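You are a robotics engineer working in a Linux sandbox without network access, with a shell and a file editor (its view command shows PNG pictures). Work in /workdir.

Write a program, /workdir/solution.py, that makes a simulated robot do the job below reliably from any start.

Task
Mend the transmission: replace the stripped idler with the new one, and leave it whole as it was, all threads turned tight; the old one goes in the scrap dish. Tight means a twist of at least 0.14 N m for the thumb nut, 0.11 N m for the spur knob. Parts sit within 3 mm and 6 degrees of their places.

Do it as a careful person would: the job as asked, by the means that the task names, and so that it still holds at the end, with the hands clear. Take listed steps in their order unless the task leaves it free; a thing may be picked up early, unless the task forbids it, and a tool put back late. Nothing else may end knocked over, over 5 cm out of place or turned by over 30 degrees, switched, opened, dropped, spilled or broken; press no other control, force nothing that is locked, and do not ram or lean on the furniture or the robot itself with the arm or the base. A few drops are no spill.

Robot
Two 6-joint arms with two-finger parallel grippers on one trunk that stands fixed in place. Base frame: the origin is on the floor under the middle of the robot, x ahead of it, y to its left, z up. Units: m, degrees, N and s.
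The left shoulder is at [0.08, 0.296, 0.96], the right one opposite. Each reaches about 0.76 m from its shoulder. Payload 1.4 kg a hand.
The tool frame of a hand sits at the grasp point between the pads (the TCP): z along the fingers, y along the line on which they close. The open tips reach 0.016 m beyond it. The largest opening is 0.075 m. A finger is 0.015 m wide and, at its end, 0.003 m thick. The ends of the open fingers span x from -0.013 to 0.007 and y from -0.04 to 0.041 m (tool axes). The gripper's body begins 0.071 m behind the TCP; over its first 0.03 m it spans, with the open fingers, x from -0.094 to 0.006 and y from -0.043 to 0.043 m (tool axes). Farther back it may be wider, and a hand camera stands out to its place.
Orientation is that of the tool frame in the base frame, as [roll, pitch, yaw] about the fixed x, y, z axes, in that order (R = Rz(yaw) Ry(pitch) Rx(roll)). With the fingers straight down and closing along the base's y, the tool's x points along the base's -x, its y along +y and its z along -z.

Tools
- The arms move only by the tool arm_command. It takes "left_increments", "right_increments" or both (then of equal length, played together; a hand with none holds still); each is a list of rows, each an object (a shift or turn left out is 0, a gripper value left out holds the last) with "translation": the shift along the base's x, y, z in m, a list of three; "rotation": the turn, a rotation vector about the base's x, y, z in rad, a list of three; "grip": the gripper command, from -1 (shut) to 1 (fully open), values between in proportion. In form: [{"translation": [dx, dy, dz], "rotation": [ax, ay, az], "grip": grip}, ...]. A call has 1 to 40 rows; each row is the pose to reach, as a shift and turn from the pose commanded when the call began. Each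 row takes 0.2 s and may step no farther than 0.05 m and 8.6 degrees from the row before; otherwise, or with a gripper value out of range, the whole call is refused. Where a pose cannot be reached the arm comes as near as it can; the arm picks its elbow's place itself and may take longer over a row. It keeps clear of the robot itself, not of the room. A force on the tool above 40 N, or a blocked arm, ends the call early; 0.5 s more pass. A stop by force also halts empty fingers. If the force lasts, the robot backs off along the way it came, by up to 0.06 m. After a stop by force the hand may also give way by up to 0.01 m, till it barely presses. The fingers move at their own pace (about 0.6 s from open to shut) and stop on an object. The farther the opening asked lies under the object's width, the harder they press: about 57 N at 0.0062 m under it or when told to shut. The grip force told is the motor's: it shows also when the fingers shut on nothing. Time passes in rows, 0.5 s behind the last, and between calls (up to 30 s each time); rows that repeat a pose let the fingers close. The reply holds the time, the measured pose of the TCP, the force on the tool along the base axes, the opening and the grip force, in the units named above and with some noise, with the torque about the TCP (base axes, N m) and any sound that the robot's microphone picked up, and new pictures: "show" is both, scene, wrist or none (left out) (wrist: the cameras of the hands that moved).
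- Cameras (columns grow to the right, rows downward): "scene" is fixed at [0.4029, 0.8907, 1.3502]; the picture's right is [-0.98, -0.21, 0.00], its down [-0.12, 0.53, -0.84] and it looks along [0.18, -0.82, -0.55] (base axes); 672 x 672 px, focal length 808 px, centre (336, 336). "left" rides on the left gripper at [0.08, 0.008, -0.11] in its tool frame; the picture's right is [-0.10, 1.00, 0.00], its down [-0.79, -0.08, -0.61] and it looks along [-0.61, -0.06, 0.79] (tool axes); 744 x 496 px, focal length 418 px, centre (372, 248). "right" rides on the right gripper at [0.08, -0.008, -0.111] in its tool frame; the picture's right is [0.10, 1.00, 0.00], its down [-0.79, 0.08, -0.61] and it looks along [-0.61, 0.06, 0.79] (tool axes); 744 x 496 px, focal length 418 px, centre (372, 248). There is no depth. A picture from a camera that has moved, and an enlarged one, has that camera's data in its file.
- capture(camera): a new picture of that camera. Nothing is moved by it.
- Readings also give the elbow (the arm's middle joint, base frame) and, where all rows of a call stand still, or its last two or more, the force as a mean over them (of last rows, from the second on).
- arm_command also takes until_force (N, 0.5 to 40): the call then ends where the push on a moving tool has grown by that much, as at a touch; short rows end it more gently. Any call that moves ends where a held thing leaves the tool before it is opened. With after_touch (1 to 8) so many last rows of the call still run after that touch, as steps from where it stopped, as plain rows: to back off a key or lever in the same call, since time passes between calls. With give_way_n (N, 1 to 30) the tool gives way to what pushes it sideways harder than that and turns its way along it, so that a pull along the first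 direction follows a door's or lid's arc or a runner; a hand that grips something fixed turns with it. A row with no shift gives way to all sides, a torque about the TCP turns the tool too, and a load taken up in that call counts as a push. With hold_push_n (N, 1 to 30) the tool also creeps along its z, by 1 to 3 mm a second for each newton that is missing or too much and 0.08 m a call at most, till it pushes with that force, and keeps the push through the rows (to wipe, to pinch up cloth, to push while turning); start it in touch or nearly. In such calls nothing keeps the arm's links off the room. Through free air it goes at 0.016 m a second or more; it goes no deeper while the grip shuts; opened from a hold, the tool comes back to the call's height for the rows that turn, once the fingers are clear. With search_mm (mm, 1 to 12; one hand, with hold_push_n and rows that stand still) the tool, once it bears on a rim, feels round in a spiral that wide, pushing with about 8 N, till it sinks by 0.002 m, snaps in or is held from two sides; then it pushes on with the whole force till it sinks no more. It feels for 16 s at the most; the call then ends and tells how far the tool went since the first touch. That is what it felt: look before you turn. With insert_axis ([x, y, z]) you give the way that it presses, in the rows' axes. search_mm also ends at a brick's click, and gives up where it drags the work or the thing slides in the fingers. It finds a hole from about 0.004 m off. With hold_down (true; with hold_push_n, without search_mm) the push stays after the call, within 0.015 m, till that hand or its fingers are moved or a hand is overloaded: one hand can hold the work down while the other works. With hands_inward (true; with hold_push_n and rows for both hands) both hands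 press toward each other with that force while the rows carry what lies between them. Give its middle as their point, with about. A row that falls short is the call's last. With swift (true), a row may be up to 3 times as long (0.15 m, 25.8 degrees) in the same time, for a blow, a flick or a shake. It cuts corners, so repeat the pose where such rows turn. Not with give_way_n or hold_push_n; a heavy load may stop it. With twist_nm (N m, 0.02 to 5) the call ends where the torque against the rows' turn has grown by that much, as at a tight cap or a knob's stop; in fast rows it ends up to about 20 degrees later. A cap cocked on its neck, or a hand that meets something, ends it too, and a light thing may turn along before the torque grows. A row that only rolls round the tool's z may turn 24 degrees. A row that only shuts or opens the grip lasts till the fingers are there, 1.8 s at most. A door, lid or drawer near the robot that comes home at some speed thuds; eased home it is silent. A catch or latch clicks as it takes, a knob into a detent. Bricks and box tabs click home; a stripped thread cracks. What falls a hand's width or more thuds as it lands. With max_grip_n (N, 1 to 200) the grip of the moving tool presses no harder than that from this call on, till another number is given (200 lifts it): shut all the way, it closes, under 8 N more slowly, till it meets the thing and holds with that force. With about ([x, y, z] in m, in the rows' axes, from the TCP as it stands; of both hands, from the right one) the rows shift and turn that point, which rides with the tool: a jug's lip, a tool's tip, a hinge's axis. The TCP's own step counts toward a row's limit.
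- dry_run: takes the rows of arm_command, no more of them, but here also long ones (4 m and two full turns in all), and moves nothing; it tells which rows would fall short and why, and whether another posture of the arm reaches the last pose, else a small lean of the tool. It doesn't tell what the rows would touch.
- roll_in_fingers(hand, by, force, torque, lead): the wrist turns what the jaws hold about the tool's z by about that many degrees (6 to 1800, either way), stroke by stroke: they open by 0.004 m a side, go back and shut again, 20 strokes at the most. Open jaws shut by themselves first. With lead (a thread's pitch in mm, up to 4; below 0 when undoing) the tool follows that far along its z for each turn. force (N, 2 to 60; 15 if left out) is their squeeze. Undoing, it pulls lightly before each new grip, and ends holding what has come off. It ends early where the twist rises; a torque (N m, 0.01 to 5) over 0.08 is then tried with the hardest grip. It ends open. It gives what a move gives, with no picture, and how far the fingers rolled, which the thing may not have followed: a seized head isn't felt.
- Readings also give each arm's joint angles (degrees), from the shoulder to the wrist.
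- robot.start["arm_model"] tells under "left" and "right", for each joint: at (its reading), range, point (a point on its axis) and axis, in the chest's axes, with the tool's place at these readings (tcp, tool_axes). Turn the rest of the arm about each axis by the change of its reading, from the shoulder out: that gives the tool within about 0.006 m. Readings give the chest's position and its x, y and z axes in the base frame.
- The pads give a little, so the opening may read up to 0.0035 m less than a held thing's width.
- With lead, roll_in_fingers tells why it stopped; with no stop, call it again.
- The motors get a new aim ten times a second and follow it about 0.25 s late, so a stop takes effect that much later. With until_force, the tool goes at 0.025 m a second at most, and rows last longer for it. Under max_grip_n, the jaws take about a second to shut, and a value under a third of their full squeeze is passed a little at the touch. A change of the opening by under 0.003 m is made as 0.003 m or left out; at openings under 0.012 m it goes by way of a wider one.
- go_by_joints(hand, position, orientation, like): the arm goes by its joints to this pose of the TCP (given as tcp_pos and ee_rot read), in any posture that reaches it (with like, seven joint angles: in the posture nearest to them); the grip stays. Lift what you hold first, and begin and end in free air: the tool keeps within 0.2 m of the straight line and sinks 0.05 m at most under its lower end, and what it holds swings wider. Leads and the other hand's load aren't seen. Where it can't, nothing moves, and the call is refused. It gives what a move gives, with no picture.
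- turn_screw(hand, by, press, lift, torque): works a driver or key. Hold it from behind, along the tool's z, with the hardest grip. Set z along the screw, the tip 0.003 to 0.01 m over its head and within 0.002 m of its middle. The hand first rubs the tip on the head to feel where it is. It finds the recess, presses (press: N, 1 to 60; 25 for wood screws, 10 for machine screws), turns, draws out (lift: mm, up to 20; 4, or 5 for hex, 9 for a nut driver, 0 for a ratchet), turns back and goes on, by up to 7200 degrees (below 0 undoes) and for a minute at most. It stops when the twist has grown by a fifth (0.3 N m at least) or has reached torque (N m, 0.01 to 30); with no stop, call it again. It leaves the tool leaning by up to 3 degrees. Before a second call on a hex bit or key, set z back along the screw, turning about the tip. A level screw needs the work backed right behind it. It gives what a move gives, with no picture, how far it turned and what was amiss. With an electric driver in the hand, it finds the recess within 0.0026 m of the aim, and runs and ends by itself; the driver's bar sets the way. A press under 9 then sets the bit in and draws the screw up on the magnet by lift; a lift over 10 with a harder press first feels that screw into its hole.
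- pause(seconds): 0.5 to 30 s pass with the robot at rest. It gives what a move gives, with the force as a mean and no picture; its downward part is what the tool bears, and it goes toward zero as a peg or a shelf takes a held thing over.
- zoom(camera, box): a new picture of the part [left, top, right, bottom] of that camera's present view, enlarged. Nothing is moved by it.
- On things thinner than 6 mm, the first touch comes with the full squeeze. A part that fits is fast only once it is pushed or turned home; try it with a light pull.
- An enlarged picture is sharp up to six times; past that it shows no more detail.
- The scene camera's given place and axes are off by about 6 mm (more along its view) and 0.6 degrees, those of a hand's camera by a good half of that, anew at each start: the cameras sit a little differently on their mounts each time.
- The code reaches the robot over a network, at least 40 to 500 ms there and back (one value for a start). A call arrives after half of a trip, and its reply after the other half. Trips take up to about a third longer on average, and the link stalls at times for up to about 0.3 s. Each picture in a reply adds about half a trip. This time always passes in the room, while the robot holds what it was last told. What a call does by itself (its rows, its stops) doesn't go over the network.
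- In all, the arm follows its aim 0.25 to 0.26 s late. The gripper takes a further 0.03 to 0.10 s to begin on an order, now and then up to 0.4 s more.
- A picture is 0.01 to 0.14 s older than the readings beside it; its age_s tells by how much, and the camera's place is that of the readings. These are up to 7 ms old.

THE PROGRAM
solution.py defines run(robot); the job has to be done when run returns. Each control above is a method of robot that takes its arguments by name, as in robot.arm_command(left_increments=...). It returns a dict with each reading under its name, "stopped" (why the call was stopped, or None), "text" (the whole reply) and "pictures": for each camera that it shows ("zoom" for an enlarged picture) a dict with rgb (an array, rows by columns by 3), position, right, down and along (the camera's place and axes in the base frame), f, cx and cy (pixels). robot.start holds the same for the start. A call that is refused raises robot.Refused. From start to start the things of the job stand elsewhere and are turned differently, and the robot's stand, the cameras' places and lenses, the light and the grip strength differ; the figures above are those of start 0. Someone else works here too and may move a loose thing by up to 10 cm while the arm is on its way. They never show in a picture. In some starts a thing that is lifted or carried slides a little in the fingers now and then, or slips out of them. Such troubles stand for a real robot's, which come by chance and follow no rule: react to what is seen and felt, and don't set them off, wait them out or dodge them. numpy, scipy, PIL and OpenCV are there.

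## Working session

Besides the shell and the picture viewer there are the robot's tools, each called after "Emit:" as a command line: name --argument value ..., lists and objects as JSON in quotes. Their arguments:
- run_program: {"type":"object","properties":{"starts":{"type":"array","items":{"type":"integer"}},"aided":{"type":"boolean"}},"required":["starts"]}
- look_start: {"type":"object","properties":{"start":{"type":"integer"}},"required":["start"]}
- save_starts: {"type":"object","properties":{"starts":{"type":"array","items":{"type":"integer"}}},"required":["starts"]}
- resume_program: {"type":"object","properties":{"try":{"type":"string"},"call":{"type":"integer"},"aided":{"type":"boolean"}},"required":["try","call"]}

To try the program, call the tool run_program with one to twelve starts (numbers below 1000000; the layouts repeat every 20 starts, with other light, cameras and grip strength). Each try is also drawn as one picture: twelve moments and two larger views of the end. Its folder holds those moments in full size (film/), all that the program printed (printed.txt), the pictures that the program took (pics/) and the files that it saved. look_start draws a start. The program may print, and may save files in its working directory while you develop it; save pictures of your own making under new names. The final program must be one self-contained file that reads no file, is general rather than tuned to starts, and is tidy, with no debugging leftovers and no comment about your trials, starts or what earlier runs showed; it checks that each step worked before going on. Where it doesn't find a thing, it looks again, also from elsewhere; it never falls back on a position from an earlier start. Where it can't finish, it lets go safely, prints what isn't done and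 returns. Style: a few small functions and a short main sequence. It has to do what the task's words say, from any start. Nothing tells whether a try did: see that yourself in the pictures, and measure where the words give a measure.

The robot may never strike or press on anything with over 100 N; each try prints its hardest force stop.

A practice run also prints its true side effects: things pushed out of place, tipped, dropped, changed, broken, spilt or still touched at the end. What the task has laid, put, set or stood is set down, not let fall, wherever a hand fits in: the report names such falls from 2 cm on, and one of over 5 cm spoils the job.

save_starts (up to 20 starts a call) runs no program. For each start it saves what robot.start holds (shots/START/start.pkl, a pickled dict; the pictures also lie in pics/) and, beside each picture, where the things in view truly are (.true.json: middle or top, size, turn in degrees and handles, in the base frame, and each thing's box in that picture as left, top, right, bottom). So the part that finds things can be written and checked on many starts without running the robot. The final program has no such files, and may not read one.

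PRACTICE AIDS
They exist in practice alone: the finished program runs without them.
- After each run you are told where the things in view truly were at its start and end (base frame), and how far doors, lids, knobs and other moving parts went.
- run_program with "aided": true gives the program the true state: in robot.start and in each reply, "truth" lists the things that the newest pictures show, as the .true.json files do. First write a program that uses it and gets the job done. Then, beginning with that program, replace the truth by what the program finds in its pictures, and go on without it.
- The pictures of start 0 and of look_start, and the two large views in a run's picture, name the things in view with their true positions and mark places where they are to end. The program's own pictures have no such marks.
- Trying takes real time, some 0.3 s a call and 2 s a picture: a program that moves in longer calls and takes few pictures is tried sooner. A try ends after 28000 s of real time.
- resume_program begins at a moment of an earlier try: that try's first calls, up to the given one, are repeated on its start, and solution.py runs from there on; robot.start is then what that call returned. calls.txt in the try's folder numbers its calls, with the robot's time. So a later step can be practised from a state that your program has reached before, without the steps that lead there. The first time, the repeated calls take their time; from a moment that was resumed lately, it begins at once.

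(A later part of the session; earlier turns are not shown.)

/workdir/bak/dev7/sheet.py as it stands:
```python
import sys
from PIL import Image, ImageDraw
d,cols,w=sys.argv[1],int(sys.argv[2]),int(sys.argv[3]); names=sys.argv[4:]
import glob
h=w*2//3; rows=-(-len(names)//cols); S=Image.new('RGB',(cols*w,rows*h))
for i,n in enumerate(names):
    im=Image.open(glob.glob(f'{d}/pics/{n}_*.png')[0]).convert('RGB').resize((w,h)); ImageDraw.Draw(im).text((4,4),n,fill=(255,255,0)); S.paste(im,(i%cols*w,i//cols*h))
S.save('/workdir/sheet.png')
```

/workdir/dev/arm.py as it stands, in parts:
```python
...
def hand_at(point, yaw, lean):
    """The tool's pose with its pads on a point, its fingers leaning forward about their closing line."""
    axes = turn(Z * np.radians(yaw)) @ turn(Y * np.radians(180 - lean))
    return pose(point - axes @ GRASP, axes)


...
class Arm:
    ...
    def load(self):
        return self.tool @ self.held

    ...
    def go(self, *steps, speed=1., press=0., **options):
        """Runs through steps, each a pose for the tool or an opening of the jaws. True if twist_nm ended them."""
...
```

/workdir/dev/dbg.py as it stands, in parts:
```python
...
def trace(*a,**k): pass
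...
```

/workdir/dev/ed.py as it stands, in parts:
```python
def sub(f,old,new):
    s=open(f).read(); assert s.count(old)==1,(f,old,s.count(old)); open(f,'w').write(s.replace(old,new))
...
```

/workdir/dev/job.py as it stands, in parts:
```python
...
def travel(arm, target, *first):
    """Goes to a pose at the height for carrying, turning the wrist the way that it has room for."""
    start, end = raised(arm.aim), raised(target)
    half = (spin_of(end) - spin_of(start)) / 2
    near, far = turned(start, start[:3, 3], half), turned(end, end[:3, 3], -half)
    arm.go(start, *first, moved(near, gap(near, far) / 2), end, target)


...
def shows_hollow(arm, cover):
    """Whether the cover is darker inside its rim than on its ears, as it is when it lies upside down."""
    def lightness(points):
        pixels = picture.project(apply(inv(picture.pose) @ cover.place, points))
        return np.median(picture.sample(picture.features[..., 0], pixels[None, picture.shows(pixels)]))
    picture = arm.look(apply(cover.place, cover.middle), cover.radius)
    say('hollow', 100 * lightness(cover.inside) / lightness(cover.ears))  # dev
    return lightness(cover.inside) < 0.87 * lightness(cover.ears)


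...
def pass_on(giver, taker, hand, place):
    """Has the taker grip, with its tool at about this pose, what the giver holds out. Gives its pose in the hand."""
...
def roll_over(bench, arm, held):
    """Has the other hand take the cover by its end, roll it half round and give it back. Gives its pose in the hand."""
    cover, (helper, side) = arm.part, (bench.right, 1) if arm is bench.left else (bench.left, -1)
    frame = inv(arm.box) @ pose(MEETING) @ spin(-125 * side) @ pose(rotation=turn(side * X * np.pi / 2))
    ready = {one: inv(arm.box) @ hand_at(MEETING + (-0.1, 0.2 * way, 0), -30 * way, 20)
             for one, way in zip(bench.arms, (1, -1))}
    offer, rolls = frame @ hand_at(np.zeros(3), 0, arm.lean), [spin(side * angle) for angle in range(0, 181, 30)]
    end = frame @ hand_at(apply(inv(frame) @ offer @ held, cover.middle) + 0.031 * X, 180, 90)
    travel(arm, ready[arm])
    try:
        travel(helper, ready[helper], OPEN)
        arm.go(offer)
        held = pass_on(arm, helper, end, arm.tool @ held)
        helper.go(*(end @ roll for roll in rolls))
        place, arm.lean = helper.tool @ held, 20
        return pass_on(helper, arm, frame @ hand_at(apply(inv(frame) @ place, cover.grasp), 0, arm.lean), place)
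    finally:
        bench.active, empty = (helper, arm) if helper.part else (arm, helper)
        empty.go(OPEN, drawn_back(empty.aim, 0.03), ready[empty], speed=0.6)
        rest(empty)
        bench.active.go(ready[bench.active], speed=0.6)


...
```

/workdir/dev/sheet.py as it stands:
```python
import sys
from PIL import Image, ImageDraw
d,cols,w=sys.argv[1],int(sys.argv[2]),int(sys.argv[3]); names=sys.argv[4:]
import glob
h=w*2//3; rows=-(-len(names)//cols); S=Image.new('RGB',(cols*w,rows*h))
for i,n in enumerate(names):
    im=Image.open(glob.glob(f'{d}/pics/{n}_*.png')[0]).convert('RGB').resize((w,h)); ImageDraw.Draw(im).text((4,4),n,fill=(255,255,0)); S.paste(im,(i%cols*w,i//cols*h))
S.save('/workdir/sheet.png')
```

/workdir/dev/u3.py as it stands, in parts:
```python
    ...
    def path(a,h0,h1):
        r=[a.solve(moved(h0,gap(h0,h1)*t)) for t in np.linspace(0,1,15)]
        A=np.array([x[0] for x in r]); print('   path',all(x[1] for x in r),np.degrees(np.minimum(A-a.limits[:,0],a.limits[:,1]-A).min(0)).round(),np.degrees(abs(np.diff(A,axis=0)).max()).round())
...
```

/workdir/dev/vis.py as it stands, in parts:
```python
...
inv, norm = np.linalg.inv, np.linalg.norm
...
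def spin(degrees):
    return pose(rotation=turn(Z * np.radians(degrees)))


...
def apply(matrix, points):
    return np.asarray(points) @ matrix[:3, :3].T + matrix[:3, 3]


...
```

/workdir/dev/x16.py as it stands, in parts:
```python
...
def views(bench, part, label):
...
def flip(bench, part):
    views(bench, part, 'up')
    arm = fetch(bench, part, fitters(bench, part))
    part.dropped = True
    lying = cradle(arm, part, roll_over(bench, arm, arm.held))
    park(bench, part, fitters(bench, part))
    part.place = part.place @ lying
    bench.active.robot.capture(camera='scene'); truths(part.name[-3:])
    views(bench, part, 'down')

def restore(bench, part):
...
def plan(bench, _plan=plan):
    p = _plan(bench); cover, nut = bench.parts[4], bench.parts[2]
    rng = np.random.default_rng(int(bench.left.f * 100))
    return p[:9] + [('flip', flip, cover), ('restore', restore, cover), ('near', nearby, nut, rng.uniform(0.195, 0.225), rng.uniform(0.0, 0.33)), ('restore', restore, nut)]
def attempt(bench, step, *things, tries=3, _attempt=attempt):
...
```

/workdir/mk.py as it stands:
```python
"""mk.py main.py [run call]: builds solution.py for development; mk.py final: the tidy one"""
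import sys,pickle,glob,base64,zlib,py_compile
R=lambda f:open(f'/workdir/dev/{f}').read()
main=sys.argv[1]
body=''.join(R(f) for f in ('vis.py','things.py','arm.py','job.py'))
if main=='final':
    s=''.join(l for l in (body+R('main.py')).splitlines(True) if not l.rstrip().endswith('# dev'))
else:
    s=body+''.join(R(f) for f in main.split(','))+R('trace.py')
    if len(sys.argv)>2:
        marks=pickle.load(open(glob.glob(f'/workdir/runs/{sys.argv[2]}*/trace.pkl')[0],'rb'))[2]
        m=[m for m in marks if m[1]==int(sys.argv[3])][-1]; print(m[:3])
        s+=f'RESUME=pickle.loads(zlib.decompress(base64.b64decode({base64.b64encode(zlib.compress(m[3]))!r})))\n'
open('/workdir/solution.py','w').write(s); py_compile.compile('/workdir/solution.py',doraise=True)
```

```bash
cd /workdir; ls runs/052_start60/pics | grep png | awk -F_ '$1>430 && $1<600 && $2!="zoom.png"' | tr '\n' ' '; python3 - <<'E'
import pickle
TR,log,marks=pickle.load(open('runs/052_start60/trace.pkl','rb'))
for n,name,k,o in log:
    if 430<=n<=441 or 529<=n<=537:
        print(n,name,list(k.keys()), [ (s,o.get(s+'_tcp_pos'),o.get(s+'_wrist_force'),o.get(s+'_grip_width')) for s in ('left','right')] if name=='arm_command' else '')
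E
```

```text
434_left.png 441_left.png 452_scene.png 454_left.png 457_left.png 460_left.png 463_left.png 485_right.png 494_left.png 495_scene.png 500_left.png 515_left.png 537_right.png 545_left.png 546_scene.png 551_left.png 563_left.png 585_right.png 590_right.png 594_left.png 599_left.png 430 arm_command ['left_increments'] [('left', [0.3806, 0.2239, 0.9977], [-0.3, -0.1, -0.2], 0.0543), ('right', [0.3039, -0.4429, 0.9522], [0.0, 0.5, 0.5], 0.075)]
431 arm_command ['right_increments'] [('left', [0.3806, 0.2239, 0.9979], [-0.4, 0.3, -1.5], 0.0543), ('right', [0.4019, -0.1816, 1.0151], [-1.7, -0.6, 0.2], 0.075)]
432 arm_command ['left_increments'] [('left', [0.5006, 0.0305, 0.9711], [-1.2, 1.2, 1.7], 0.0543), ('right', [0.4021, -0.1813, 1.0146], [-1.1, 0.0, -1.0], 0.075)]
433 arm_command ['right_increments'] [('left', [0.5016, 0.032, 0.9716], [0.2, 0.4, 1.1], 0.0543), ('right', [0.4142, -0.0756, 1.0181], [-3.0, 0.2, 3.3], 0.075)]
434 capture ['camera'] 
435 arm_command ['right_increments'] [('left', [0.5017, 0.0321, 0.9717], [-0.6, 0.4, 0.9], 0.0543), ('right', [0.4442, -0.0454, 1.0155], [-2.7, -2.8, 1.8], 0.075)]
436 arm_command ['right_increments'] [('left', [0.5017, 0.0321, 0.9717], [-0.6, 0.5, 0.7], 0.0543), ('right', [0.4457, -0.0447, 1.0122], [-1.1, -2.2, 2.2], 0.075)]
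437 arm_command ['right_increments'] [('left', [0.5105, 0.0464, 0.9716], [1.0, 2.3, 0.2], 0.0543), ('right', [0.4679, -0.0144, 1.0132], [-4.0, -3.5, 1.7], 0.075)]
438 arm_command ['right_increments', 'max_grip_n'] [('left', [0.5115, 0.0469, 0.9755], [-0.3, 3.5, -0.3], 0.0543), ('right', [0.4697, -0.0148, 1.0076], [-0.6, -4.2, 0.3], 0.0198)]
439 arm_command ['right_increments'] [('left', [0.5061, 0.0379, 0.9789], [-1.0, 0.7, -0.5], 0.0543), ('right', [0.3996, -0.1798, 1.0148], [-5.1, -0.8, -4.9], 0.075)]
440 arm_command ['right_increments'] [('left', [0.5059, 0.0376, 0.9788], [-0.7, 0.3, -0.3], 0.0543), ('right', [0.3042, -0.4442, 0.9518], [-2.2, 2.2, -2.0], 0.075)]
441 arm_command ['left_increments'] [('left', [0.3804, 0.2244, 0.9974], [-4.3, 1.1, -2.8], 0.0543), ('right', [0.3044, -0.4438, 0.9516], [-0.7, 0.6, 0.7], 0.075)]
529 arm_command ['left_increments'] [('left', [0.5043, 0.031, 0.9738], [-1.9, 1.6, 0.9], 0.0543), ('right', [0.3999, -0.183, 1.0149], [-0.4, -0.6, -1.3], 0.075)]
530 arm_command ['right_increments'] [('left', [0.5043, 0.031, 0.9739], [-1.8, 0.4, -0.5], 0.0543), ('right', [0.4127, -0.0767, 1.0176], [-2.5, -0.3, 2.0], 0.075)]
531 capture ['camera'] 
532 arm_command ['right_increments'] [('left', [0.5044, 0.031, 0.974], [-0.5, 0.1, 0.6], 0.0543), ('right', [0.4377, -0.0492, 1.0158], [-3.5, -2.8, 1.8], 0.075)]
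533 arm_command ['right_increments'] [('left', [0.5044, 0.031, 0.974], [-1.3, 0.9, -0.2], 0.0543), ('right', [0.4383, -0.0467, 1.0105], [3.5, 0.3, -4.9], 0.075)]
534 arm_command ['right_increments'] [('left', [0.5045, 0.031, 0.9741], [-1.9, -0.3, -0.4], 0.0543), ('right', [0.4601, -0.0128, 1.0131], [-3.2, -3.5, 2.2], 0.075)]
535 arm_command ['right_increments', 'max_grip_n'] [('left', [0.5044, 0.0307, 0.9773], [-1.3, 0.7, -1.0], 0.0543), ('right', [0.461, -0.0133, 1.0091], [0.0, -0.2, 1.7], 0.0545)]
536 capture ['camera'] 
537 arm_command ['left_increments'] [('left', [0.4634, 0.086, 0.9766], [1.3, -0.9, -1.8], 0.075), ('right', [0.4609, -0.0132, 1.0091], [-0.6, -0.7, -0.2], 0.0545)]
```

```bash
cd /workdir; python3 dev/sheet.py runs/052_start60 2 700 485 537 585 590; cat runs/052_start60/calls.txt | sed -n 430,442p | cut -c1-150
```

```text
430 897.4 s arm_command
431 900.2 s arm_command
432 904.0 s arm_command
433 907.6 s arm_command
434 907.7 s capture
435 908.8 s arm_command
436 909.7 s arm_command
437 911.5 s arm_command
438 913.7 s arm_command
439 920.6 s arm_command
440 923.2 s arm_command
441 928.8 s arm_command
442 928.9 s capture
```

View /workdir/sheet.png

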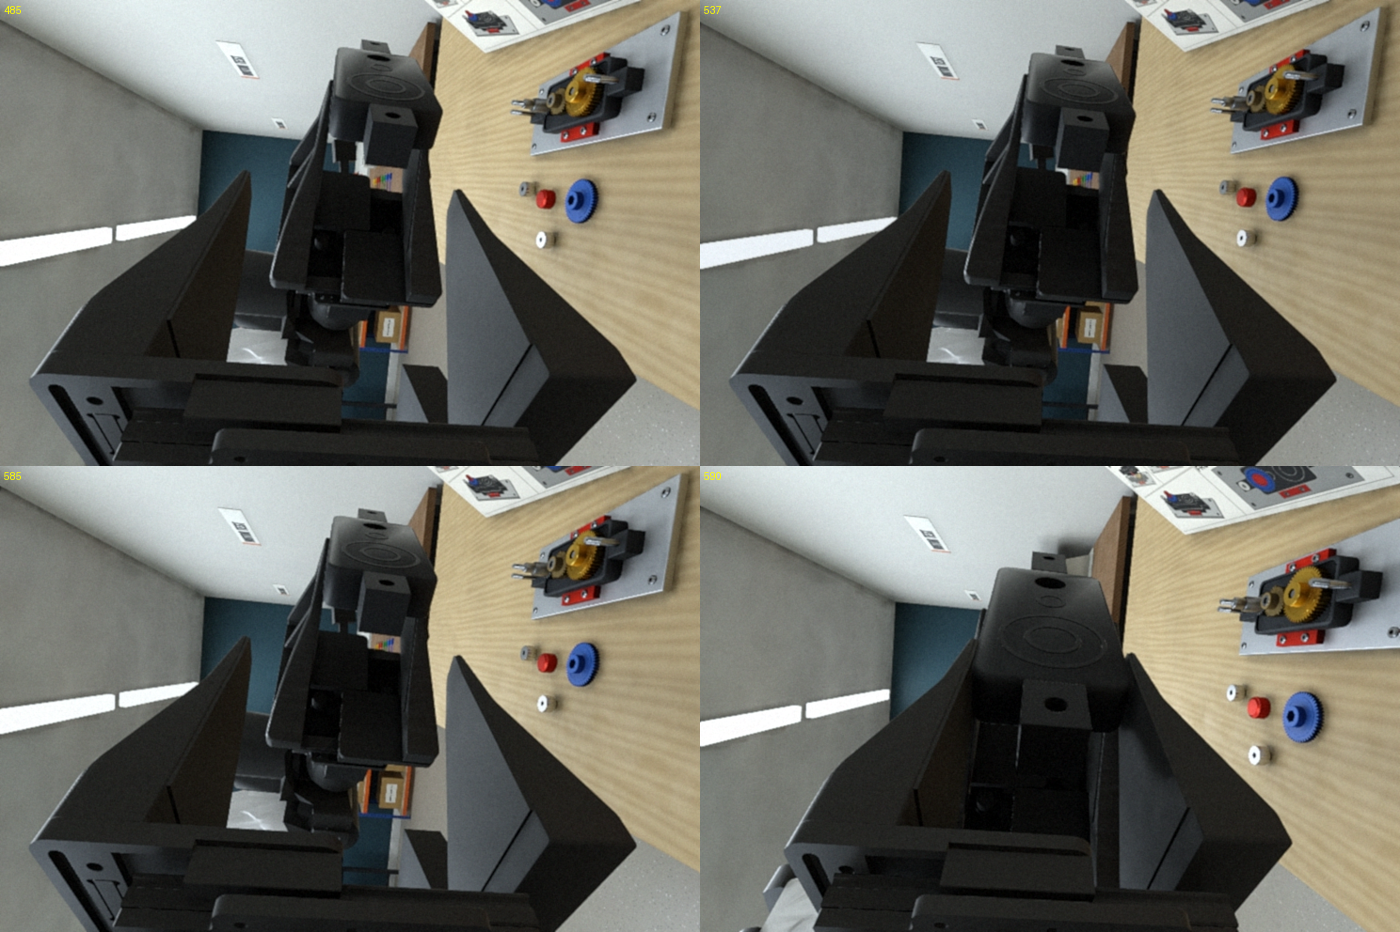

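```bash
cd /workdir; for s in 61 64 66 69; do echo "=== $s"; awk '/lay with/{f=1} f' runs/052_start$s/log.txt | grep -vE "^\[[0-9]+\] #" | cut -c1-190; done; cat dev/ed.py
```

```text
=== 61
[626] lay with left -30 -15.0
[626] pick left thumb nut left -30 -105.0
[628] seen left thumb nut [-2.7 -0.3  2.9 -0.  -0.   0. ] err [-2.2  0.1  3.4] yaw -21.0 tilt 0
[633] grip left thumb nut | l t1309 pads [-93.    4.5  12.4] lag [-0.5 -0.2  0.7] -0.1 F [-0.7  0.1  0.8] Tz 0.00 w 18.7 sq 53.0
[642] down left thumb nut [-233.5  110.     3.8] [14.  10.4  5.7  3.5  3.5  3.4] | l t1322 pads [-232.6  109.7   13.3] lag [-3.8  1.2  2.6] -0.3 F [ 2.5 -0.7 -1. ] Tz 0.02 w 18.7 sq 53.0
   truth thumb nut [-228.  110.    7.] 67.0 0; thumb nut [-149.   35.    7.] 166.0 0;
[646] == step 12
[646] pick left thumb nut left 20 -30.0
[657] found left thumb nut [-226.5  108.5    0. ] 59.6 0.0 err [ 1.5 -1.5  0.5] yaw 67.0 tilt 0
[665] pick left thumb nut left -30 -30.0
[667] seen left thumb nut [-1.2  0.3  3.6 -0.   0.  -0. ] err [ 0.2 -1.2  4.1] yaw 67.0 tilt 0
[672] grip left thumb nut | l t1353 pads [-227.7  109.    13.8] lag [-0.9 -0.5  0.5] 0.2 F [-0.4  0.7  0.8] Tz 0.08 w 18.7 sq 53.1
[675] in hand left thumb nut [-0.   0.2 -0.3 -0.1  0.   0.1] err [ 1.2 -2.1  3.2] yaw -3.0 tilt 3
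[676] park left thumb nut [-90.   5.   0.] -105.0 36.3
[684] down left thumb nut [-89.6   4.8   2.9] [14.   9.9  6.6  2.5  2.1  2.4  2.3] | l t1368 pads [-89.6   4.5  13.3] lag [ 0.4 -0.3  3.5] 0.0 F [ 1.2 -0.5  0.5] Tz 0.02 w 18.5 sq 53.3
[686] pick left thumb nut left 20 -30.0
[688] seen left thumb nut [ 2.2  0.   2.4 -0.2  0.1  0. ] err [ 2.6 -0.2  2.9] yaw -4.0 tilt 0
[695] grip left thumb nut | l t1382 pads [-87.6   5.3  12. ] lag [-0.6 -1.   1.3] -0.1 F [-1.6  2.   1.7] Tz -0.03 w 18.7 sq 52.9
[696] == holding left thumb nut
[698] in hand left thumb nut [ 0.   0.1  1.2 -0.1 -2.9 -0.1] err [ 3.8 -2.2  1.2] yaw -6.0 tilt 2
[699] park left thumb nut [-90.   5.   0.] -30.0 36.3
[707] down left thumb nut [-89.3   4.3   0.8] [11.4  8.6  5.8  2.7  0.6  0.5  0.4] | l t1395 pads [-89.3   4.5   9.2] lag [ 0.6 -0.7  2.9] -0.1 F [ 0.4 -2.3  1.9] Tz 0.04 w 18.7 sq 53.3
   truth thumb nut [-91.   4.   7.] -7.0 0; thumb nut [-149.   35.    7.] 166.0 0;
=== 64
[509] lay with left -30 -15.0
[509] pick left thumb nut left -30 -90.0
[511] seen left thumb nut [-2.7  1.8  3.9 -0.   0.   0. ] err [-1.7  1.7  4.4] yaw -60.0 tilt 0
[516] grip left thumb nut | l t1133 pads [-123.2    6.6   13.7] lag [-2.  -1.7  1.1] 0.1 F [-0.1 -0.8  0.4] Tz -0.01 w 18.8 sq 49.8
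[525] down left thumb nut [-195.   112.8    4.9] [12.7  8.7  4.8  4.4  3.9  3.7] | l t1146 pads [-194.8  112.7   14.7] lag [-0.6  0.3  3.5] 0.3 F [ 0.4 -0.4  0.2] Tz 0.00 w 18.8 sq 50.5
   truth thumb nut [-191.  112.    7.] 16.0 0;
[529] == step 12
[529] pick left thumb nut left 20 -60.0
[538] found left thumb nut [-190.4  111.8    0. ] 30.1 0.0 err [ 0.6 -0.2  0.5] yaw 16.0 tilt 0
[539] pick left thumb nut left 0 -75.0
[541] seen left thumb nut [ 1.5 -0.7  1.7 -0.2  0.1 -0. ] err [ 2.1 -0.9  2.3] yaw 16.0 tilt 0
[546] grip left thumb nut | l t1175 pads [-189.1  109.9   12.3] lag [ 1.6 -0.2 -1.1] 0.1 F [-0.6  0.6  1.8] Tz -0.04 w 18.8 sq 49.8
[549] in hand left thumb nut [ 0.4 -0.4  0.6 -0.  -0.3 -0. ] err [ 2.2 -1.7  2. ] yaw 45.0 tilt 1
[550] park left thumb nut [-120.    5.    0.] -45.0 34.6
[558] down left thumb nut [-119.3    4.9    2.2] [13.9 10.4  4.6  2.5  1.9  1.5  1. ] | l t1189 pads [-118.8    4.5   12.2] lag [ 0.7 -0.1  3.8] 0.1 F [-0.7  0.3  2. ] Tz 0.02 w 18.8 sq 50.3
[560] pick left thumb nut left 20 -60.0
[562] seen left thumb nut [ 1.3  0.   1.5 -0.3  0.1 -0. ] err [1. 1. 2.] yaw 45.0 tilt 0
[566] grip left thumb nut | l t1200 pads [-118.3    5.    12.3] lag [-0.1  0.2  1.7] -0.1 F [0.  0.4 0. ] Tz -0.01 w 18.5 sq 50.0
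[567] == holding left thumb nut
[569] in hand left thumb nut [-0.2  0.3  0.2 -0.1 -0.3  0. ] err [0.9 0.6 1.3] yaw 46.0 tilt 0
[570] park left thumb nut [-120.    5.    0.] -60.0 34.6
[578] down left thumb nut [-119.4    3.8    1.2] [14.9  9.4  6.4  2.2  0.8  0.3 -0.4] | l t1213 pads [-119.3    3.7   11.8] lag [ 0.5 -1.1  3.9] 0.1 F [ 0.3 -0.7  3. ] Tz 0.07 w 18.5 sq 50.0
   truth thumb nut [-120.    2.    7.] 46.0 0;
=== 66
[467] lay with left -30 -15.0
[467] pick left thumb nut left -30 30.0
[469] seen left thumb nut [-1.5 -1.7  2.   0.   0.   0. ] err [-2.3 -2.1  2.6] yaw -17.0 tilt 0
[475] grip left thumb nut | l t1077 pads [-90.4  94.3  11.7] lag [-0.8  2.8 -0.1] -0.1 F [-0.9  0.5 -0.7] Tz 0.00 w 18.4 sq 55.2
[484] down left thumb nut [-219.   117.2    2.9] [11.3  8.3  4.   2.9  2.8  2.7] | l t1090 pads [-218.4  117.    12.6] lag [-4.7  2.   2.3] 0.2 F [ 1.1 -1.2  0.8] Tz 0.05 w 18.4 sq 55.1
   truth thumb nut [-216.  117.    7.] -62.0 0; thumb nut [-151.   35.    7.] -60.0 0;
[488] == step 12
[488] pick left thumb nut left 20 -15.0
[497] found left thumb nut [-215.5  117.2    0. ] 74.9 0.0 err [0.5 0.2 0.5] yaw -62.0 tilt 0
[503] pick left thumb nut left -30 -15.0
[505] seen left thumb nut [-2.4  0.4  3.6 -0.   0.   0. ] err [-1.9  0.6  4.1] yaw -62.0 tilt 0
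[510] grip left thumb nut | l t1121 pads [-218.1  117.3   13.9] lag [-1.9 -0.5  0.1] 0.0 F [-1.3  0.4 -0.3] Tz 0.04 w 18.4 sq 55.2
[513] in hand left thumb nut [-0.4 -0.2 -0.5 -0.1  0.1  0.1] err [-1.1 -1.5  1.3] yaw -17.0 tilt 0
[514] park left thumb nut [-90.  95.   0.] 30.0 34.9
[522] down left thumb nut [-91.3  97.5   1.5] [13.   9.1  5.   1.4  1.1  1.1  1. ] | l t1135 pads [-90.9  97.6  12.3] lag [-1.1  2.5  3.1] -0.0 F [3.4 0.3 1.3] Tz -0.06 w 18.4 sq 54.7
[524] pick left thumb nut left 20 -15.0
[526] seen left thumb nut [ 2.8 -0.3  2.   0.  -0.3  0. ] err [2.4 0.2 2.6] yaw -16.0 tilt 0
[530] grip left thumb nut | l t1147 pads [-88.7  97.1  12.7] lag [-0.8 -0.5  1.1] -0.2 F [ 0.3 -0.4 -0.4] Tz 0.02 w 18.7 sq 54.7
[531] == holding left thumb nut
[533] in hand left thumb nut [-0.3  0.1  0.3 -0.4 -0.8 -0.1] err [3.5 0.1 1.4] yaw -16.0 tilt 0
[534] park left thumb nut [-90.  95.   0.] -15.0 34.9
[542] down left thumb nut [-89.7  95.4   1. ] [12.4  8.8  4.4  1.   0.8  0.7  0.5] | l t1161 pads [-89.5  95.3  11.3] lag [0.3 0.5 3. ] -0.3 F [-1.3  0.3  5.1] Tz 0.03 w 18.7 sq 54.7
   truth thumb nut [-89.  95.   7.] -16.0 0; thumb nut [-151.   35.    7.] -60.0 0;
=== 69
[558] lay with left -30 -15.0
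[558] pick left thumb nut left -30 30.0
[560] seen left thumb nut [-3.2 -2.3  3.  -0.  -0.  -0. ] err [-2.6 -2.8  3.5] yaw -34.0 tilt 0
[565] grip left thumb nut | l t1114 pads [-91.7  92.5  13.6] lag [-0.4  0.2  3.6] -0.1 F [-2.5 -0.8  1. ] Tz -0.02 w 18.8 sq 46.9
[575] down left thumb nut [-212.7   18.1    4. ] [13.9  9.9  6.7  3.5  3.4  3.2  2.9] | l t1125 pads [-212.9   18.2   14.7] lag [-2.7  0.6  4.1] 0.2 F [ 3.5 -1.8 -3.7] Tz 0.05 w 18.8 sq 46.7
   truth thumb nut [-208.   16.    7.] -79.0 0; thumb nut [-149.   35.    7.] -61.0 0;
[579] == step 12
[579] pick left thumb nut left 20 -15.0
[588] found left thumb nut [-211.7   14.6    0. ] 60.1 0.0 err [-3.7 -1.4  0.5] yaw -79.0 tilt 0
[596] pick left thumb nut left -30 -30.0
[598] seen left thumb nut [-0.2  3.4  3.6 -0.   0.   0. ] err [-3.9  2.   4.1] yaw -79.0 tilt 0
[605] grip left thumb nut | l t1150 pads [-211.    18.7   13.8] lag [-1.8  0.6  2.2] -0.0 F [-0.5  0.5 -0.1] Tz -0.01 w 18.6 sq 46.8
[608] in hand left thumb nut [ 0.4  0.2  0.3 -0.1  0.1 -0.1] err [-0.3 -1.1  2.7] yaw -16.0 tilt 1
[609] park left thumb nut [-90.  95.   0.] 30.0 36.3
[617] down left thumb nut [-91.2  94.9   2. ] [14.9 10.4  6.2  2.6  1.6  1.4  1.3] | l t1162 pads [-91.2  94.8  11.9] lag [-1.  -0.2  3.4] -0.4 F [2.6 1.1 0.4] Tz -0.05 w 18.3 sq 45.5
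[619] pick left thumb nut left 20 -30.0
[621] seen left thumb nut [ 2.5  1.   1.6  0.2 -0.3  0. ] err [3.3 0.9 2.1] yaw -16.0 tilt 0
[626] grip left thumb nut | l t1173 pads [-89.1  95.5  11.5] lag [-1.4  0.1  0.7] -0.2 F [-1.5 -0.8  0.3] Tz -0.02 w 18.6 sq 45.0
[627] == holding left thumb nut
[629] in hand left thumb nut [-0.   0.2  0.2 -0.  -0.9  0.1] err [4.  0.5 0.8] yaw -16.0 tilt 0
[630] park left thumb nut [-90.  95.   0.] -30.0 36.3
[637] down left thumb nut [-91.   93.7   0.3] [13.1  9.1  5.3  2.3 -0.2 -0.5] | l t1183 pads [-91.   93.7  10. ] lag [-1.1 -1.2  2.3] -0.3 F [-0.6  0.  -2.6] Tz -0.04 w 18.6 sq 45.7
   truth thumb nut [-91.  94.   7.] -16.0 0; thumb nut [-149.   35.    7.] -61.0 0;
def sub(f,old,new):
    s=open(f).read(); assert s.count(old)==1,(f,old,s.count(old)); open(f,'w').write(s.replace(old,new))
def between(f,a,b,new):
    s=open(f).read(); i=s.index(a); j=s.index(b,i); open(f,'w').write(s[:i]+new+s[j:])
A,J,T,V,M='dev/arm.py','dev/job.py','dev/things.py','dev/vis.py','dev/main0.py'
```

```bash
cd /workdir; python3 - <<'E'
import sys; sys.path.insert(0,'dev')
from ed import *
sub(J,"""    offer, rolls = frame @ hand_at(np.zeros(3), 0, arm.lean), [spin(side * angle) for angle in range(0, 181, 30)]
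    end = frame @ hand_at(apply(inv(frame) @ offer @ held, cover.middle) + 0.031 * X, 180, 90)
    travel(arm, ready[arm])
""","""    travel(arm, ready[arm])
""")
sub(J,"""        arm.go(offer)
        held = pass_on(arm, helper, end, arm.tool @ held)
        helper.go(*(end @ roll for roll in rolls))
""","""        arm.go(frame @ hand_at(np.zeros(3), 0, arm.lean))
        place = arm.tool @ held
        end = frame @ hand_at(apply(inv(frame) @ place, cover.middle) + 0.031 * X, 180, 90)
        held = pass_on(arm, helper, end, place)
        helper.go(*(end @ spin(side * angle) for angle in range(0, 181, 30)))
""")
sub(J,"< 0.87 * lightness","< 0.83 * lightness")
s=open('dev/x16.py').read()
s=s.replace("    views(bench, part, 'up')\n","").replace("    views(bench, part, 'down')\n","")
s=s.replace(", ('near', nearby, nut, rng.uniform(0.195, 0.225), rng.uniform(0.0, 0.33)), ('restore', restore, nut)]","] + p[9:]")
open('dev/x17.py','w').write(s)
E
python3 mk.py main.py,x17.py; tail -8 dev/x17.py
```

```text
    part.place = home

def plan(bench, _plan=plan):
    p = _plan(bench); cover, nut = bench.parts[4], bench.parts[2]
    rng = np.random.default_rng(int(bench.left.f * 100))
    return p[:9] + [('flip', flip, cover), ('restore', restore, cover)] + p[9:]
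def attempt(bench, step, *things, tries=3, _attempt=attempt):
    return _attempt(bench, step, *things, tries=min(3, tries))
```

Emit:
run_program --starts '[60,61,63,64,67,72,73,74]' --aided true

```text
start 60: the program ran to its end; ended at 2080 s after 1074 calls; force stops 0; side effects: none; picture: runs/053_start60/film.png
truly, at the start (base frame, m): idler middle [0.559, 0.036, 0.749], turned 127.0 degrees; transmission cover middle [0.56, 0.202, 0.775], turned -90.0 degrees; spur gear middle [0.56, 0.232, 0.796], turned -90.0 degrees; thumb nut middle [0.56, 0.272, 0.793], turned -90.0 degrees; thumb nut middle [0.56, 0.132, 0.793], turned -90.0 degrees; spur knob middle [0.56, 0.232, 0.81], turned -90.0 degrees; gear scrap top [0.528, -0.086, 0.744], turned -138.0 degrees; scrap dish middle [0.528, -0.086, 0.752], turned -138.0 degrees
truly, at the end (base frame, m): transmission cover middle [0.56, 0.202, 0.775], turned -90.0 degrees; spur gear middle [0.56, 0.233, 0.796], turned -88.0 degrees; thumb nut middle [0.56, 0.272, 0.793], turned -66.0 degrees; thumb nut middle [0.56, 0.132, 0.793], turned -60.0 degrees; spur knob middle [0.56, 0.232, 0.81], turned -29.0 degrees; stripped idler middle [0.528, -0.088, 0.753], turned -47.0 degrees; gear scrap top [0.529, -0.086, 0.744], turned -138.0 degrees

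start 61: the program ran to its end; ended at 1965 s after 910 calls; force stops 0; side effects: none; picture: runs/053_start61/film.png
truly, at the start (base frame, m): idler middle [0.286, 0.04, 0.749], turned -134.0 degrees; transmission cover middle [0.41, 0.102, 0.775], turned -90.0 degrees; spur gear middle [0.41, 0.132, 0.796], turned -90.0 degrees; thumb nut middle [0.41, 0.172, 0.793], turned -90.0 degrees; thumb nut middle [0.41, 0.032, 0.793], turned -90.0 degrees; spur knob middle [0.41, 0.132, 0.81], turned -90.0 degrees; gear scrap top [0.442, -0.207, 0.744], turned -76.0 degrees; scrap dish middle [0.442, -0.207, 0.752], turned -76.0 degrees; leaflet middle [0.712, 0.115, 0.873], turned -74.0 degrees
truly, at the end (base frame, m): transmission cover middle [0.41, 0.103, 0.775], turned -90.0 degrees; spur gear middle [0.41, 0.132, 0.796], turned -88.0 degrees; thumb nut middle [0.41, 0.172, 0.793], turned -38.0 degrees; thumb nut middle [0.41, 0.032, 0.793], turned -180.0 degrees; spur knob middle [0.41, 0.132, 0.81], turned -14.0 degrees; stripped idler middle [0.447, -0.211, 0.753], turned -47.0 degrees; gear scrap top [0.442, -0.207, 0.744], turned -76.0 degrees; scrap dish middle [0.442, -0.207, 0.752], turned -76.0 degrees

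start 63: the program ran to its end; ended at 1901 s after 941 calls; force stops 0; side effects: none; picture: runs/053_start63/film.png
truly, at the start (base frame, m): idler middle [0.337, 0.302, 0.749], turned -113.0 degrees; transmission cover middle [0.51, 0.202, 0.775], turned -90.0 degrees; spur gear middle [0.51, 0.232, 0.796], turned -90.0 degrees; thumb nut middle [0.51, 0.272, 0.793], turned -90.0 degrees; thumb nut middle [0.51, 0.132, 0.793], turned -90.0 degrees; spur knob middle [0.51, 0.232, 0.81], turned -90.0 degrees; gear scrap top [0.498, -0.032, 0.744], turned 52.0 degrees; scrap dish middle [0.498, -0.032, 0.752], turned 52.0 degrees
truly, at the end (base frame, m): transmission cover middle [0.511, 0.202, 0.775], turned -90.0 degrees; spur gear middle [0.51, 0.233, 0.796], turned -88.0 degrees; thumb nut middle [0.51, 0.272, 0.793], turned -42.0 degrees; thumb nut middle [0.51, 0.132, 0.793], turned -39.0 degrees; spur knob middle [0.51, 0.232, 0.81], turned -16.0 degrees; stripped idler middle [0.5, -0.035, 0.753], turned -35.0 degrees; gear scrap top [0.498, -0.032, 0.744], turned 52.0 degrees

start 64: the program ran to its end; ended at 2071 s after 943 calls; force stops 0; side effects: none; picture: runs/053_start64/film.png
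truly, at the start (base frame, m): idler middle [0.442, -0.056, 0.749], turned 21.0 degrees; transmission cover middle [0.41, 0.102, 0.775], turned -90.0 degrees; spur gear middle [0.41, 0.132, 0.796], turned -90.0 degrees; thumb nut middle [0.41, 0.172, 0.793], turned -90.0 degrees; thumb nut middle [0.41, 0.032, 0.793], turned -90.0 degrees; spur knob middle [0.41, 0.132, 0.81], turned -90.0 degrees; gear scrap top [0.579, -0.105, 0.744], turned -120.0 degrees; scrap dish middle [0.579, -0.105, 0.752], turned -120.0 degrees; leaflet middle [0.68, 0.212, 0.873], turned -84.0 degrees
truly, at the end (base frame, m): transmission cover middle [0.41, 0.102, 0.775], turned -90.0 degrees; spur gear middle [0.41, 0.132, 0.796], turned -88.0 degrees; thumb nut middle [0.41, 0.172, 0.793], turned -36.0 degrees; thumb nut middle [0.41, 0.032, 0.793], turned -36.0 degrees; spur knob middle [0.41, 0.132, 0.81], turned -13.0 degrees; stripped idler middle [0.584, -0.103, 0.753], turned -121.0 degrees; gear scrap top [0.58, -0.105, 0.744], turned -120.0 degrees
[333] MISHAP the left arm stopped in row 1 (left hand): the held thing left the tool; the commanded

start 67: the program ran to its end; ended at 2018 s after 875 calls; force stops 0; side effects: none; picture: runs/053_start67/film.png
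truly, at the start (base frame, m): idler middle [0.324, -0.003, 0.749], turned 34.0 degrees; transmission cover middle [0.36, 0.152, 0.775], turned -90.0 degrees; spur gear middle [0.36, 0.182, 0.796], turned -90.0 degrees; thumb nut middle [0.36, 0.222, 0.793], turned -90.0 degrees; thumb nut middle [0.36, 0.082, 0.793], turned -90.0 degrees; spur knob middle [0.36, 0.182, 0.81], turned -90.0 degrees; gear scrap top [0.462, -0.045, 0.744], turned -99.0 degrees; scrap dish middle [0.462, -0.045, 0.752], turned -99.0 degrees; leaflet middle [0.639, 0.171, 0.873], turned -87.0 degrees
truly, at the end (base frame, m): transmission cover middle [0.36, 0.152, 0.775], turned -90.0 degrees; spur gear middle [0.36, 0.182, 0.796], turned -89.0 degrees; thumb nut middle [0.36, 0.222, 0.793], turned -44.0 degrees; thumb nut middle [0.36, 0.082, 0.793], turned -172.0 degrees; spur knob middle [0.36, 0.182, 0.81], turned -130.0 degrees; stripped idler middle [0.463, -0.049, 0.753], turned -33.0 degrees; gear scrap top [0.462, -0.045, 0.744], turned -99.0 degrees
[325] MISHAP? not made out in hand cover

start 72: the program ran to its end; ended at 2030 s after 956 calls; force stops 0; side effects: none; picture: runs/053_start72/film.png
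truly, at the start (base frame, m): idler middle [0.247, 0.083, 0.749], turned -60.0 degrees; transmission cover middle [0.41, 0.202, 0.775], turned -90.0 degrees; spur gear middle [0.41, 0.232, 0.796], turned -90.0 degrees; thumb nut middle [0.41, 0.272, 0.793], turned -90.0 degrees; thumb nut middle [0.41, 0.132, 0.793], turned -90.0 degrees; spur knob middle [0.41, 0.232, 0.81], turned -90.0 degrees; gear scrap top [0.389, -0.059, 0.744], turned -88.0 degrees; scrap dish middle [0.389, -0.059, 0.752], turned -88.0 degrees
truly, at the end (base frame, m): transmission cover middle [0.41, 0.202, 0.775], turned -90.0 degrees; spur gear middle [0.41, 0.232, 0.796], turned -148.0 degrees; thumb nut middle [0.41, 0.272, 0.793], turned 174.0 degrees; thumb nut middle [0.41, 0.132, 0.793], turned 113.0 degrees; spur knob middle [0.41, 0.232, 0.81], turned -36.0 degrees; stripped idler middle [0.39, -0.064, 0.753], turned -33.0 degrees; gear scrap top [0.389, -0.059, 0.744], turned -88.0 degrees

start 73: the program ran to its end; ended at 2057 s after 1059 calls; force stops 0; side effects: none; picture: runs/053_start73/film.png
truly, at the start (base frame, m): idler middle [0.301, 0.028, 0.749], turned -29.0 degrees; transmission cover middle [0.51, 0.052, 0.775], turned -90.0 degrees; spur gear middle [0.51, 0.082, 0.796], turned -90.0 degrees; thumb nut middle [0.51, 0.122, 0.793], turned -90.0 degrees; thumb nut middle [0.51, -0.018, 0.793], turned -90.0 degrees; spur knob middle [0.51, 0.082, 0.81], turned -90.0 degrees; gear scrap top [0.392, -0.148, 0.744], turned -89.0 degrees; scrap dish middle [0.392, -0.148, 0.752], turned -89.0 degrees; leaflet middle [0.709, 0.022, 0.873], turned -78.0 degrees
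truly, at the end (base frame, m): transmission cover middle [0.51, 0.052, 0.775], turned -90.0 degrees; spur gear middle [0.51, 0.082, 0.796], turned -88.0 degrees; thumb nut middle [0.51, 0.122, 0.793], turned -37.0 degrees; thumb nut middle [0.51, -0.018, 0.793], turned -123.0 degrees; spur knob middle [0.51, 0.082, 0.81], turned -151.0 degrees; stripped idler middle [0.391, -0.149, 0.753], turned -50.0 degrees; gear scrap top [0.392, -0.148, 0.744], turned -89.0 degrees; scrap dish middle [0.392, -0.148, 0.752], turned -89.0 degrees
[505] MISHAP the left arm stopped in row 1 (left hand): the held thing left the tool; the commanded

start 74: the program ran to its end; ended at 1804 s after 900 calls; force stops 0; side effects: none; picture: runs/053_start74/film.png
truly, at the start (base frame, m): idler middle [0.485, -0.082, 0.749], turned -120.0 degrees; transmission cover middle [0.51, 0.202, 0.775], turned -90.0 degrees; spur gear middle [0.51, 0.232, 0.796], turned -90.0 degrees; thumb nut middle [0.51, 0.272, 0.793], turned -90.0 degrees; thumb nut middle [0.51, 0.132, 0.793], turned -90.0 degrees; spur knob middle [0.51, 0.232, 0.81], turned -90.0 degrees; gear scrap top [0.647, -0.078, 0.744], turned -55.0 degrees; leaflet middle [0.697, 0.335, 0.873], turned -79.0 degrees
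truly, at the end (base frame, m): transmission cover middle [0.511, 0.202, 0.775], turned -90.0 degrees; spur gear middle [0.51, 0.232, 0.796], turned -88.0 degrees; thumb nut middle [0.51, 0.272, 0.793], turned -50.0 degrees; thumb nut middle [0.51, 0.132, 0.793], turned -34.0 degrees; spur knob middle [0.51, 0.232, 0.81], turned -21.0 degrees; stripped idler middle [0.653, -0.08, 0.753], turned -48.0 degrees; gear scrap top [0.647, -0.078, 0.744], turned -55.0 degrees
```

```bash
cd /workdir; grep -c "across" runs/053_*/log.txt; grep -h -E "MISHAP|Trouble" runs/053_*/log.txt | cut -c1-160; grep -h -A1 "across" runs/053_*/log.txt | grep "grip cover | r" | cut -c1-150; grep -h hollow runs/053_*/log.txt | tr '\n' ' '
```

```text
runs/053_start60/log.txt:4
runs/053_start61/log.txt:4
runs/053_start63/log.txt:4
runs/053_start64/log.txt:4
runs/053_start67/log.txt:4
runs/053_start72/log.txt:4
runs/053_start73/log.txt:4
runs/053_start74/log.txt:4
Trouble: the left arm stopped in row 1 (left hand): the held thing left the tool; the commanded pose is now the measured one
[333] MISHAP the left arm stopped in row 1 (left hand): the held thing left the tool; the commanded pose is now the measured one | l t760 pads [-48.7 200.6  48.
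[325] MISHAP? not made out in hand cover
Trouble: the left arm stopped in row 1 (left hand): the held thing left the tool; the commanded pose is now the measured one
[505] MISHAP the left arm stopped in row 1 (left hand): the held thing left the tool; the commanded pose is now the measured one | l t988 pads [-60.7 230.9  40.
[391] grip cover | r t805 pads [ -70.5 -199.   240.8] lag [-1.1 -1.4  0.8] 0.0 F [ 0.1 -0.3 -0.4] Tz 0.00 w 54.7 sq 44.9
[444] grip cover | r t918 pads [ -73.9 -197.8  242.5] lag [ 0.1 -1.2 -0.3] -0.0 F [-0.8 -0.6  0.5] Tz -0.05 w 54.7 sq 44.2
[332] grip cover | r t743 pads [  54.5 -135.5  245.2] lag [-1.  -0.7 -0.4] 0.0 F [ 0.2 -0.3  0.4] Tz 0.06 w 54.6 sq 53.1
[390] grip cover | r t871 pads [  50.5 -127.6  246.8] lag [-1.  -2.1 -0. ] 0.1 F [-1.6 -1.   1.2] Tz 0.05 w 54.8 sq 53.0
[366] grip cover | r t749 pads [ -38.5 -235.4  249.3] lag [-0.9 -0.1  0.6] -0.0 F [ 0.2 -0.5  0.6] Tz 0.03 w 54.2 sq 50.2
[424] grip cover | r t868 pads [ -35.3 -229.4  252.2] lag [-0.2 -2.1 -0.4] 0.1 F [-1.  -0.6  0.3] Tz 0.07 w 54.5 sq 50.1
[365] grip cover | r t845 pads [  88.8 -127.7  240.1] lag [-3.4  0.5  0.6] 0.1 F [-0.8 -0.5  0.6] Tz 0.05 w 54.5 sq 49.3
[421] grip cover | r t965 pads [  89.2 -117.   236.5] lag [-1.7  1.5  1.3] -0.1 F [-0.6 -1.2 -0.3] Tz 0.06 w 54.5 sq 49.7
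[308] grip cover | r t759 pads [ 131.2 -194.2  237.3] lag [-0.3 -0.8 -0.1] -0.2 F [-0.2  0.4 -0.2] Tz 0.07 w 54.6 sq 54.5
[364] grip cover | r t887 pads [ 136.6 -184.   233.9] lag [-0.2 -1.3 -0.1] 0.2 F [ 0.3  0.3 -0.1] Tz 0.06 w 54.6 sq 54.1
[321] grip cover | r t749 pads [  93.  -242.2  239.1] lag [ 0.1 -1.3  0.8] -0.2 F [ 0.5 -0.9  0.3] Tz 0.07 w 54.6 sq 49.9
[377] grip cover | r t870 pads [  97.5 -230.3  241.5] lag [-0.5 -0.9  0.3] 0.2 F [-0.9 -0.2 -0.4] Tz 0.00 w 54.4 sq 49.5
[407] grip cover | r t776 pads [-39.7 -86.  241.1] lag [-2.  -0.3  0.9] 0.1 F [-1.3 -1.  -0.2] Tz 0.01 w 54.7 sq 50.9
[462] grip cover | r t894 pads [-30.8 -87.6 242.1] lag [-2.1 -0.1  0. ] 0.1 F [-0.2 -0.5 -0.9] Tz 0.09 w 54.7 sq 50.7
[334] grip cover | r t698 pads [ -21.6 -211.9  244.4] lag [ 0.  -1.   0.4] 0.2 F [ 0.2 -1.3  1.4] Tz 0.03 w 54.5 sq 53.9
[391] grip cover | r t811 pads [ -22.8 -205.2  245.4] lag [-0.9 -1.4  1.7] -0.0 F [-0.6 -1.2 -0.4] Tz 0.07 w 54.6 sq 54.0
[426] hollow 70.7 [478] hollow 98.6 [367] hollow 68.6 [424] hollow 95.5 [402] hollow 69.7 [458] hollow 97.0 [345] hollow 96.9 [399] hollow 70.2 [455] hollow 94.5 [346] hollow 64.1 [397] hollow 95.5 [356] hollow 68.0 [416] hollow 96.0 [441] hollow 64.6 [496] hollow 96.4 [517] hollow 96.7 [369] hollow 71.3 [425] hollow 99.9 
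```

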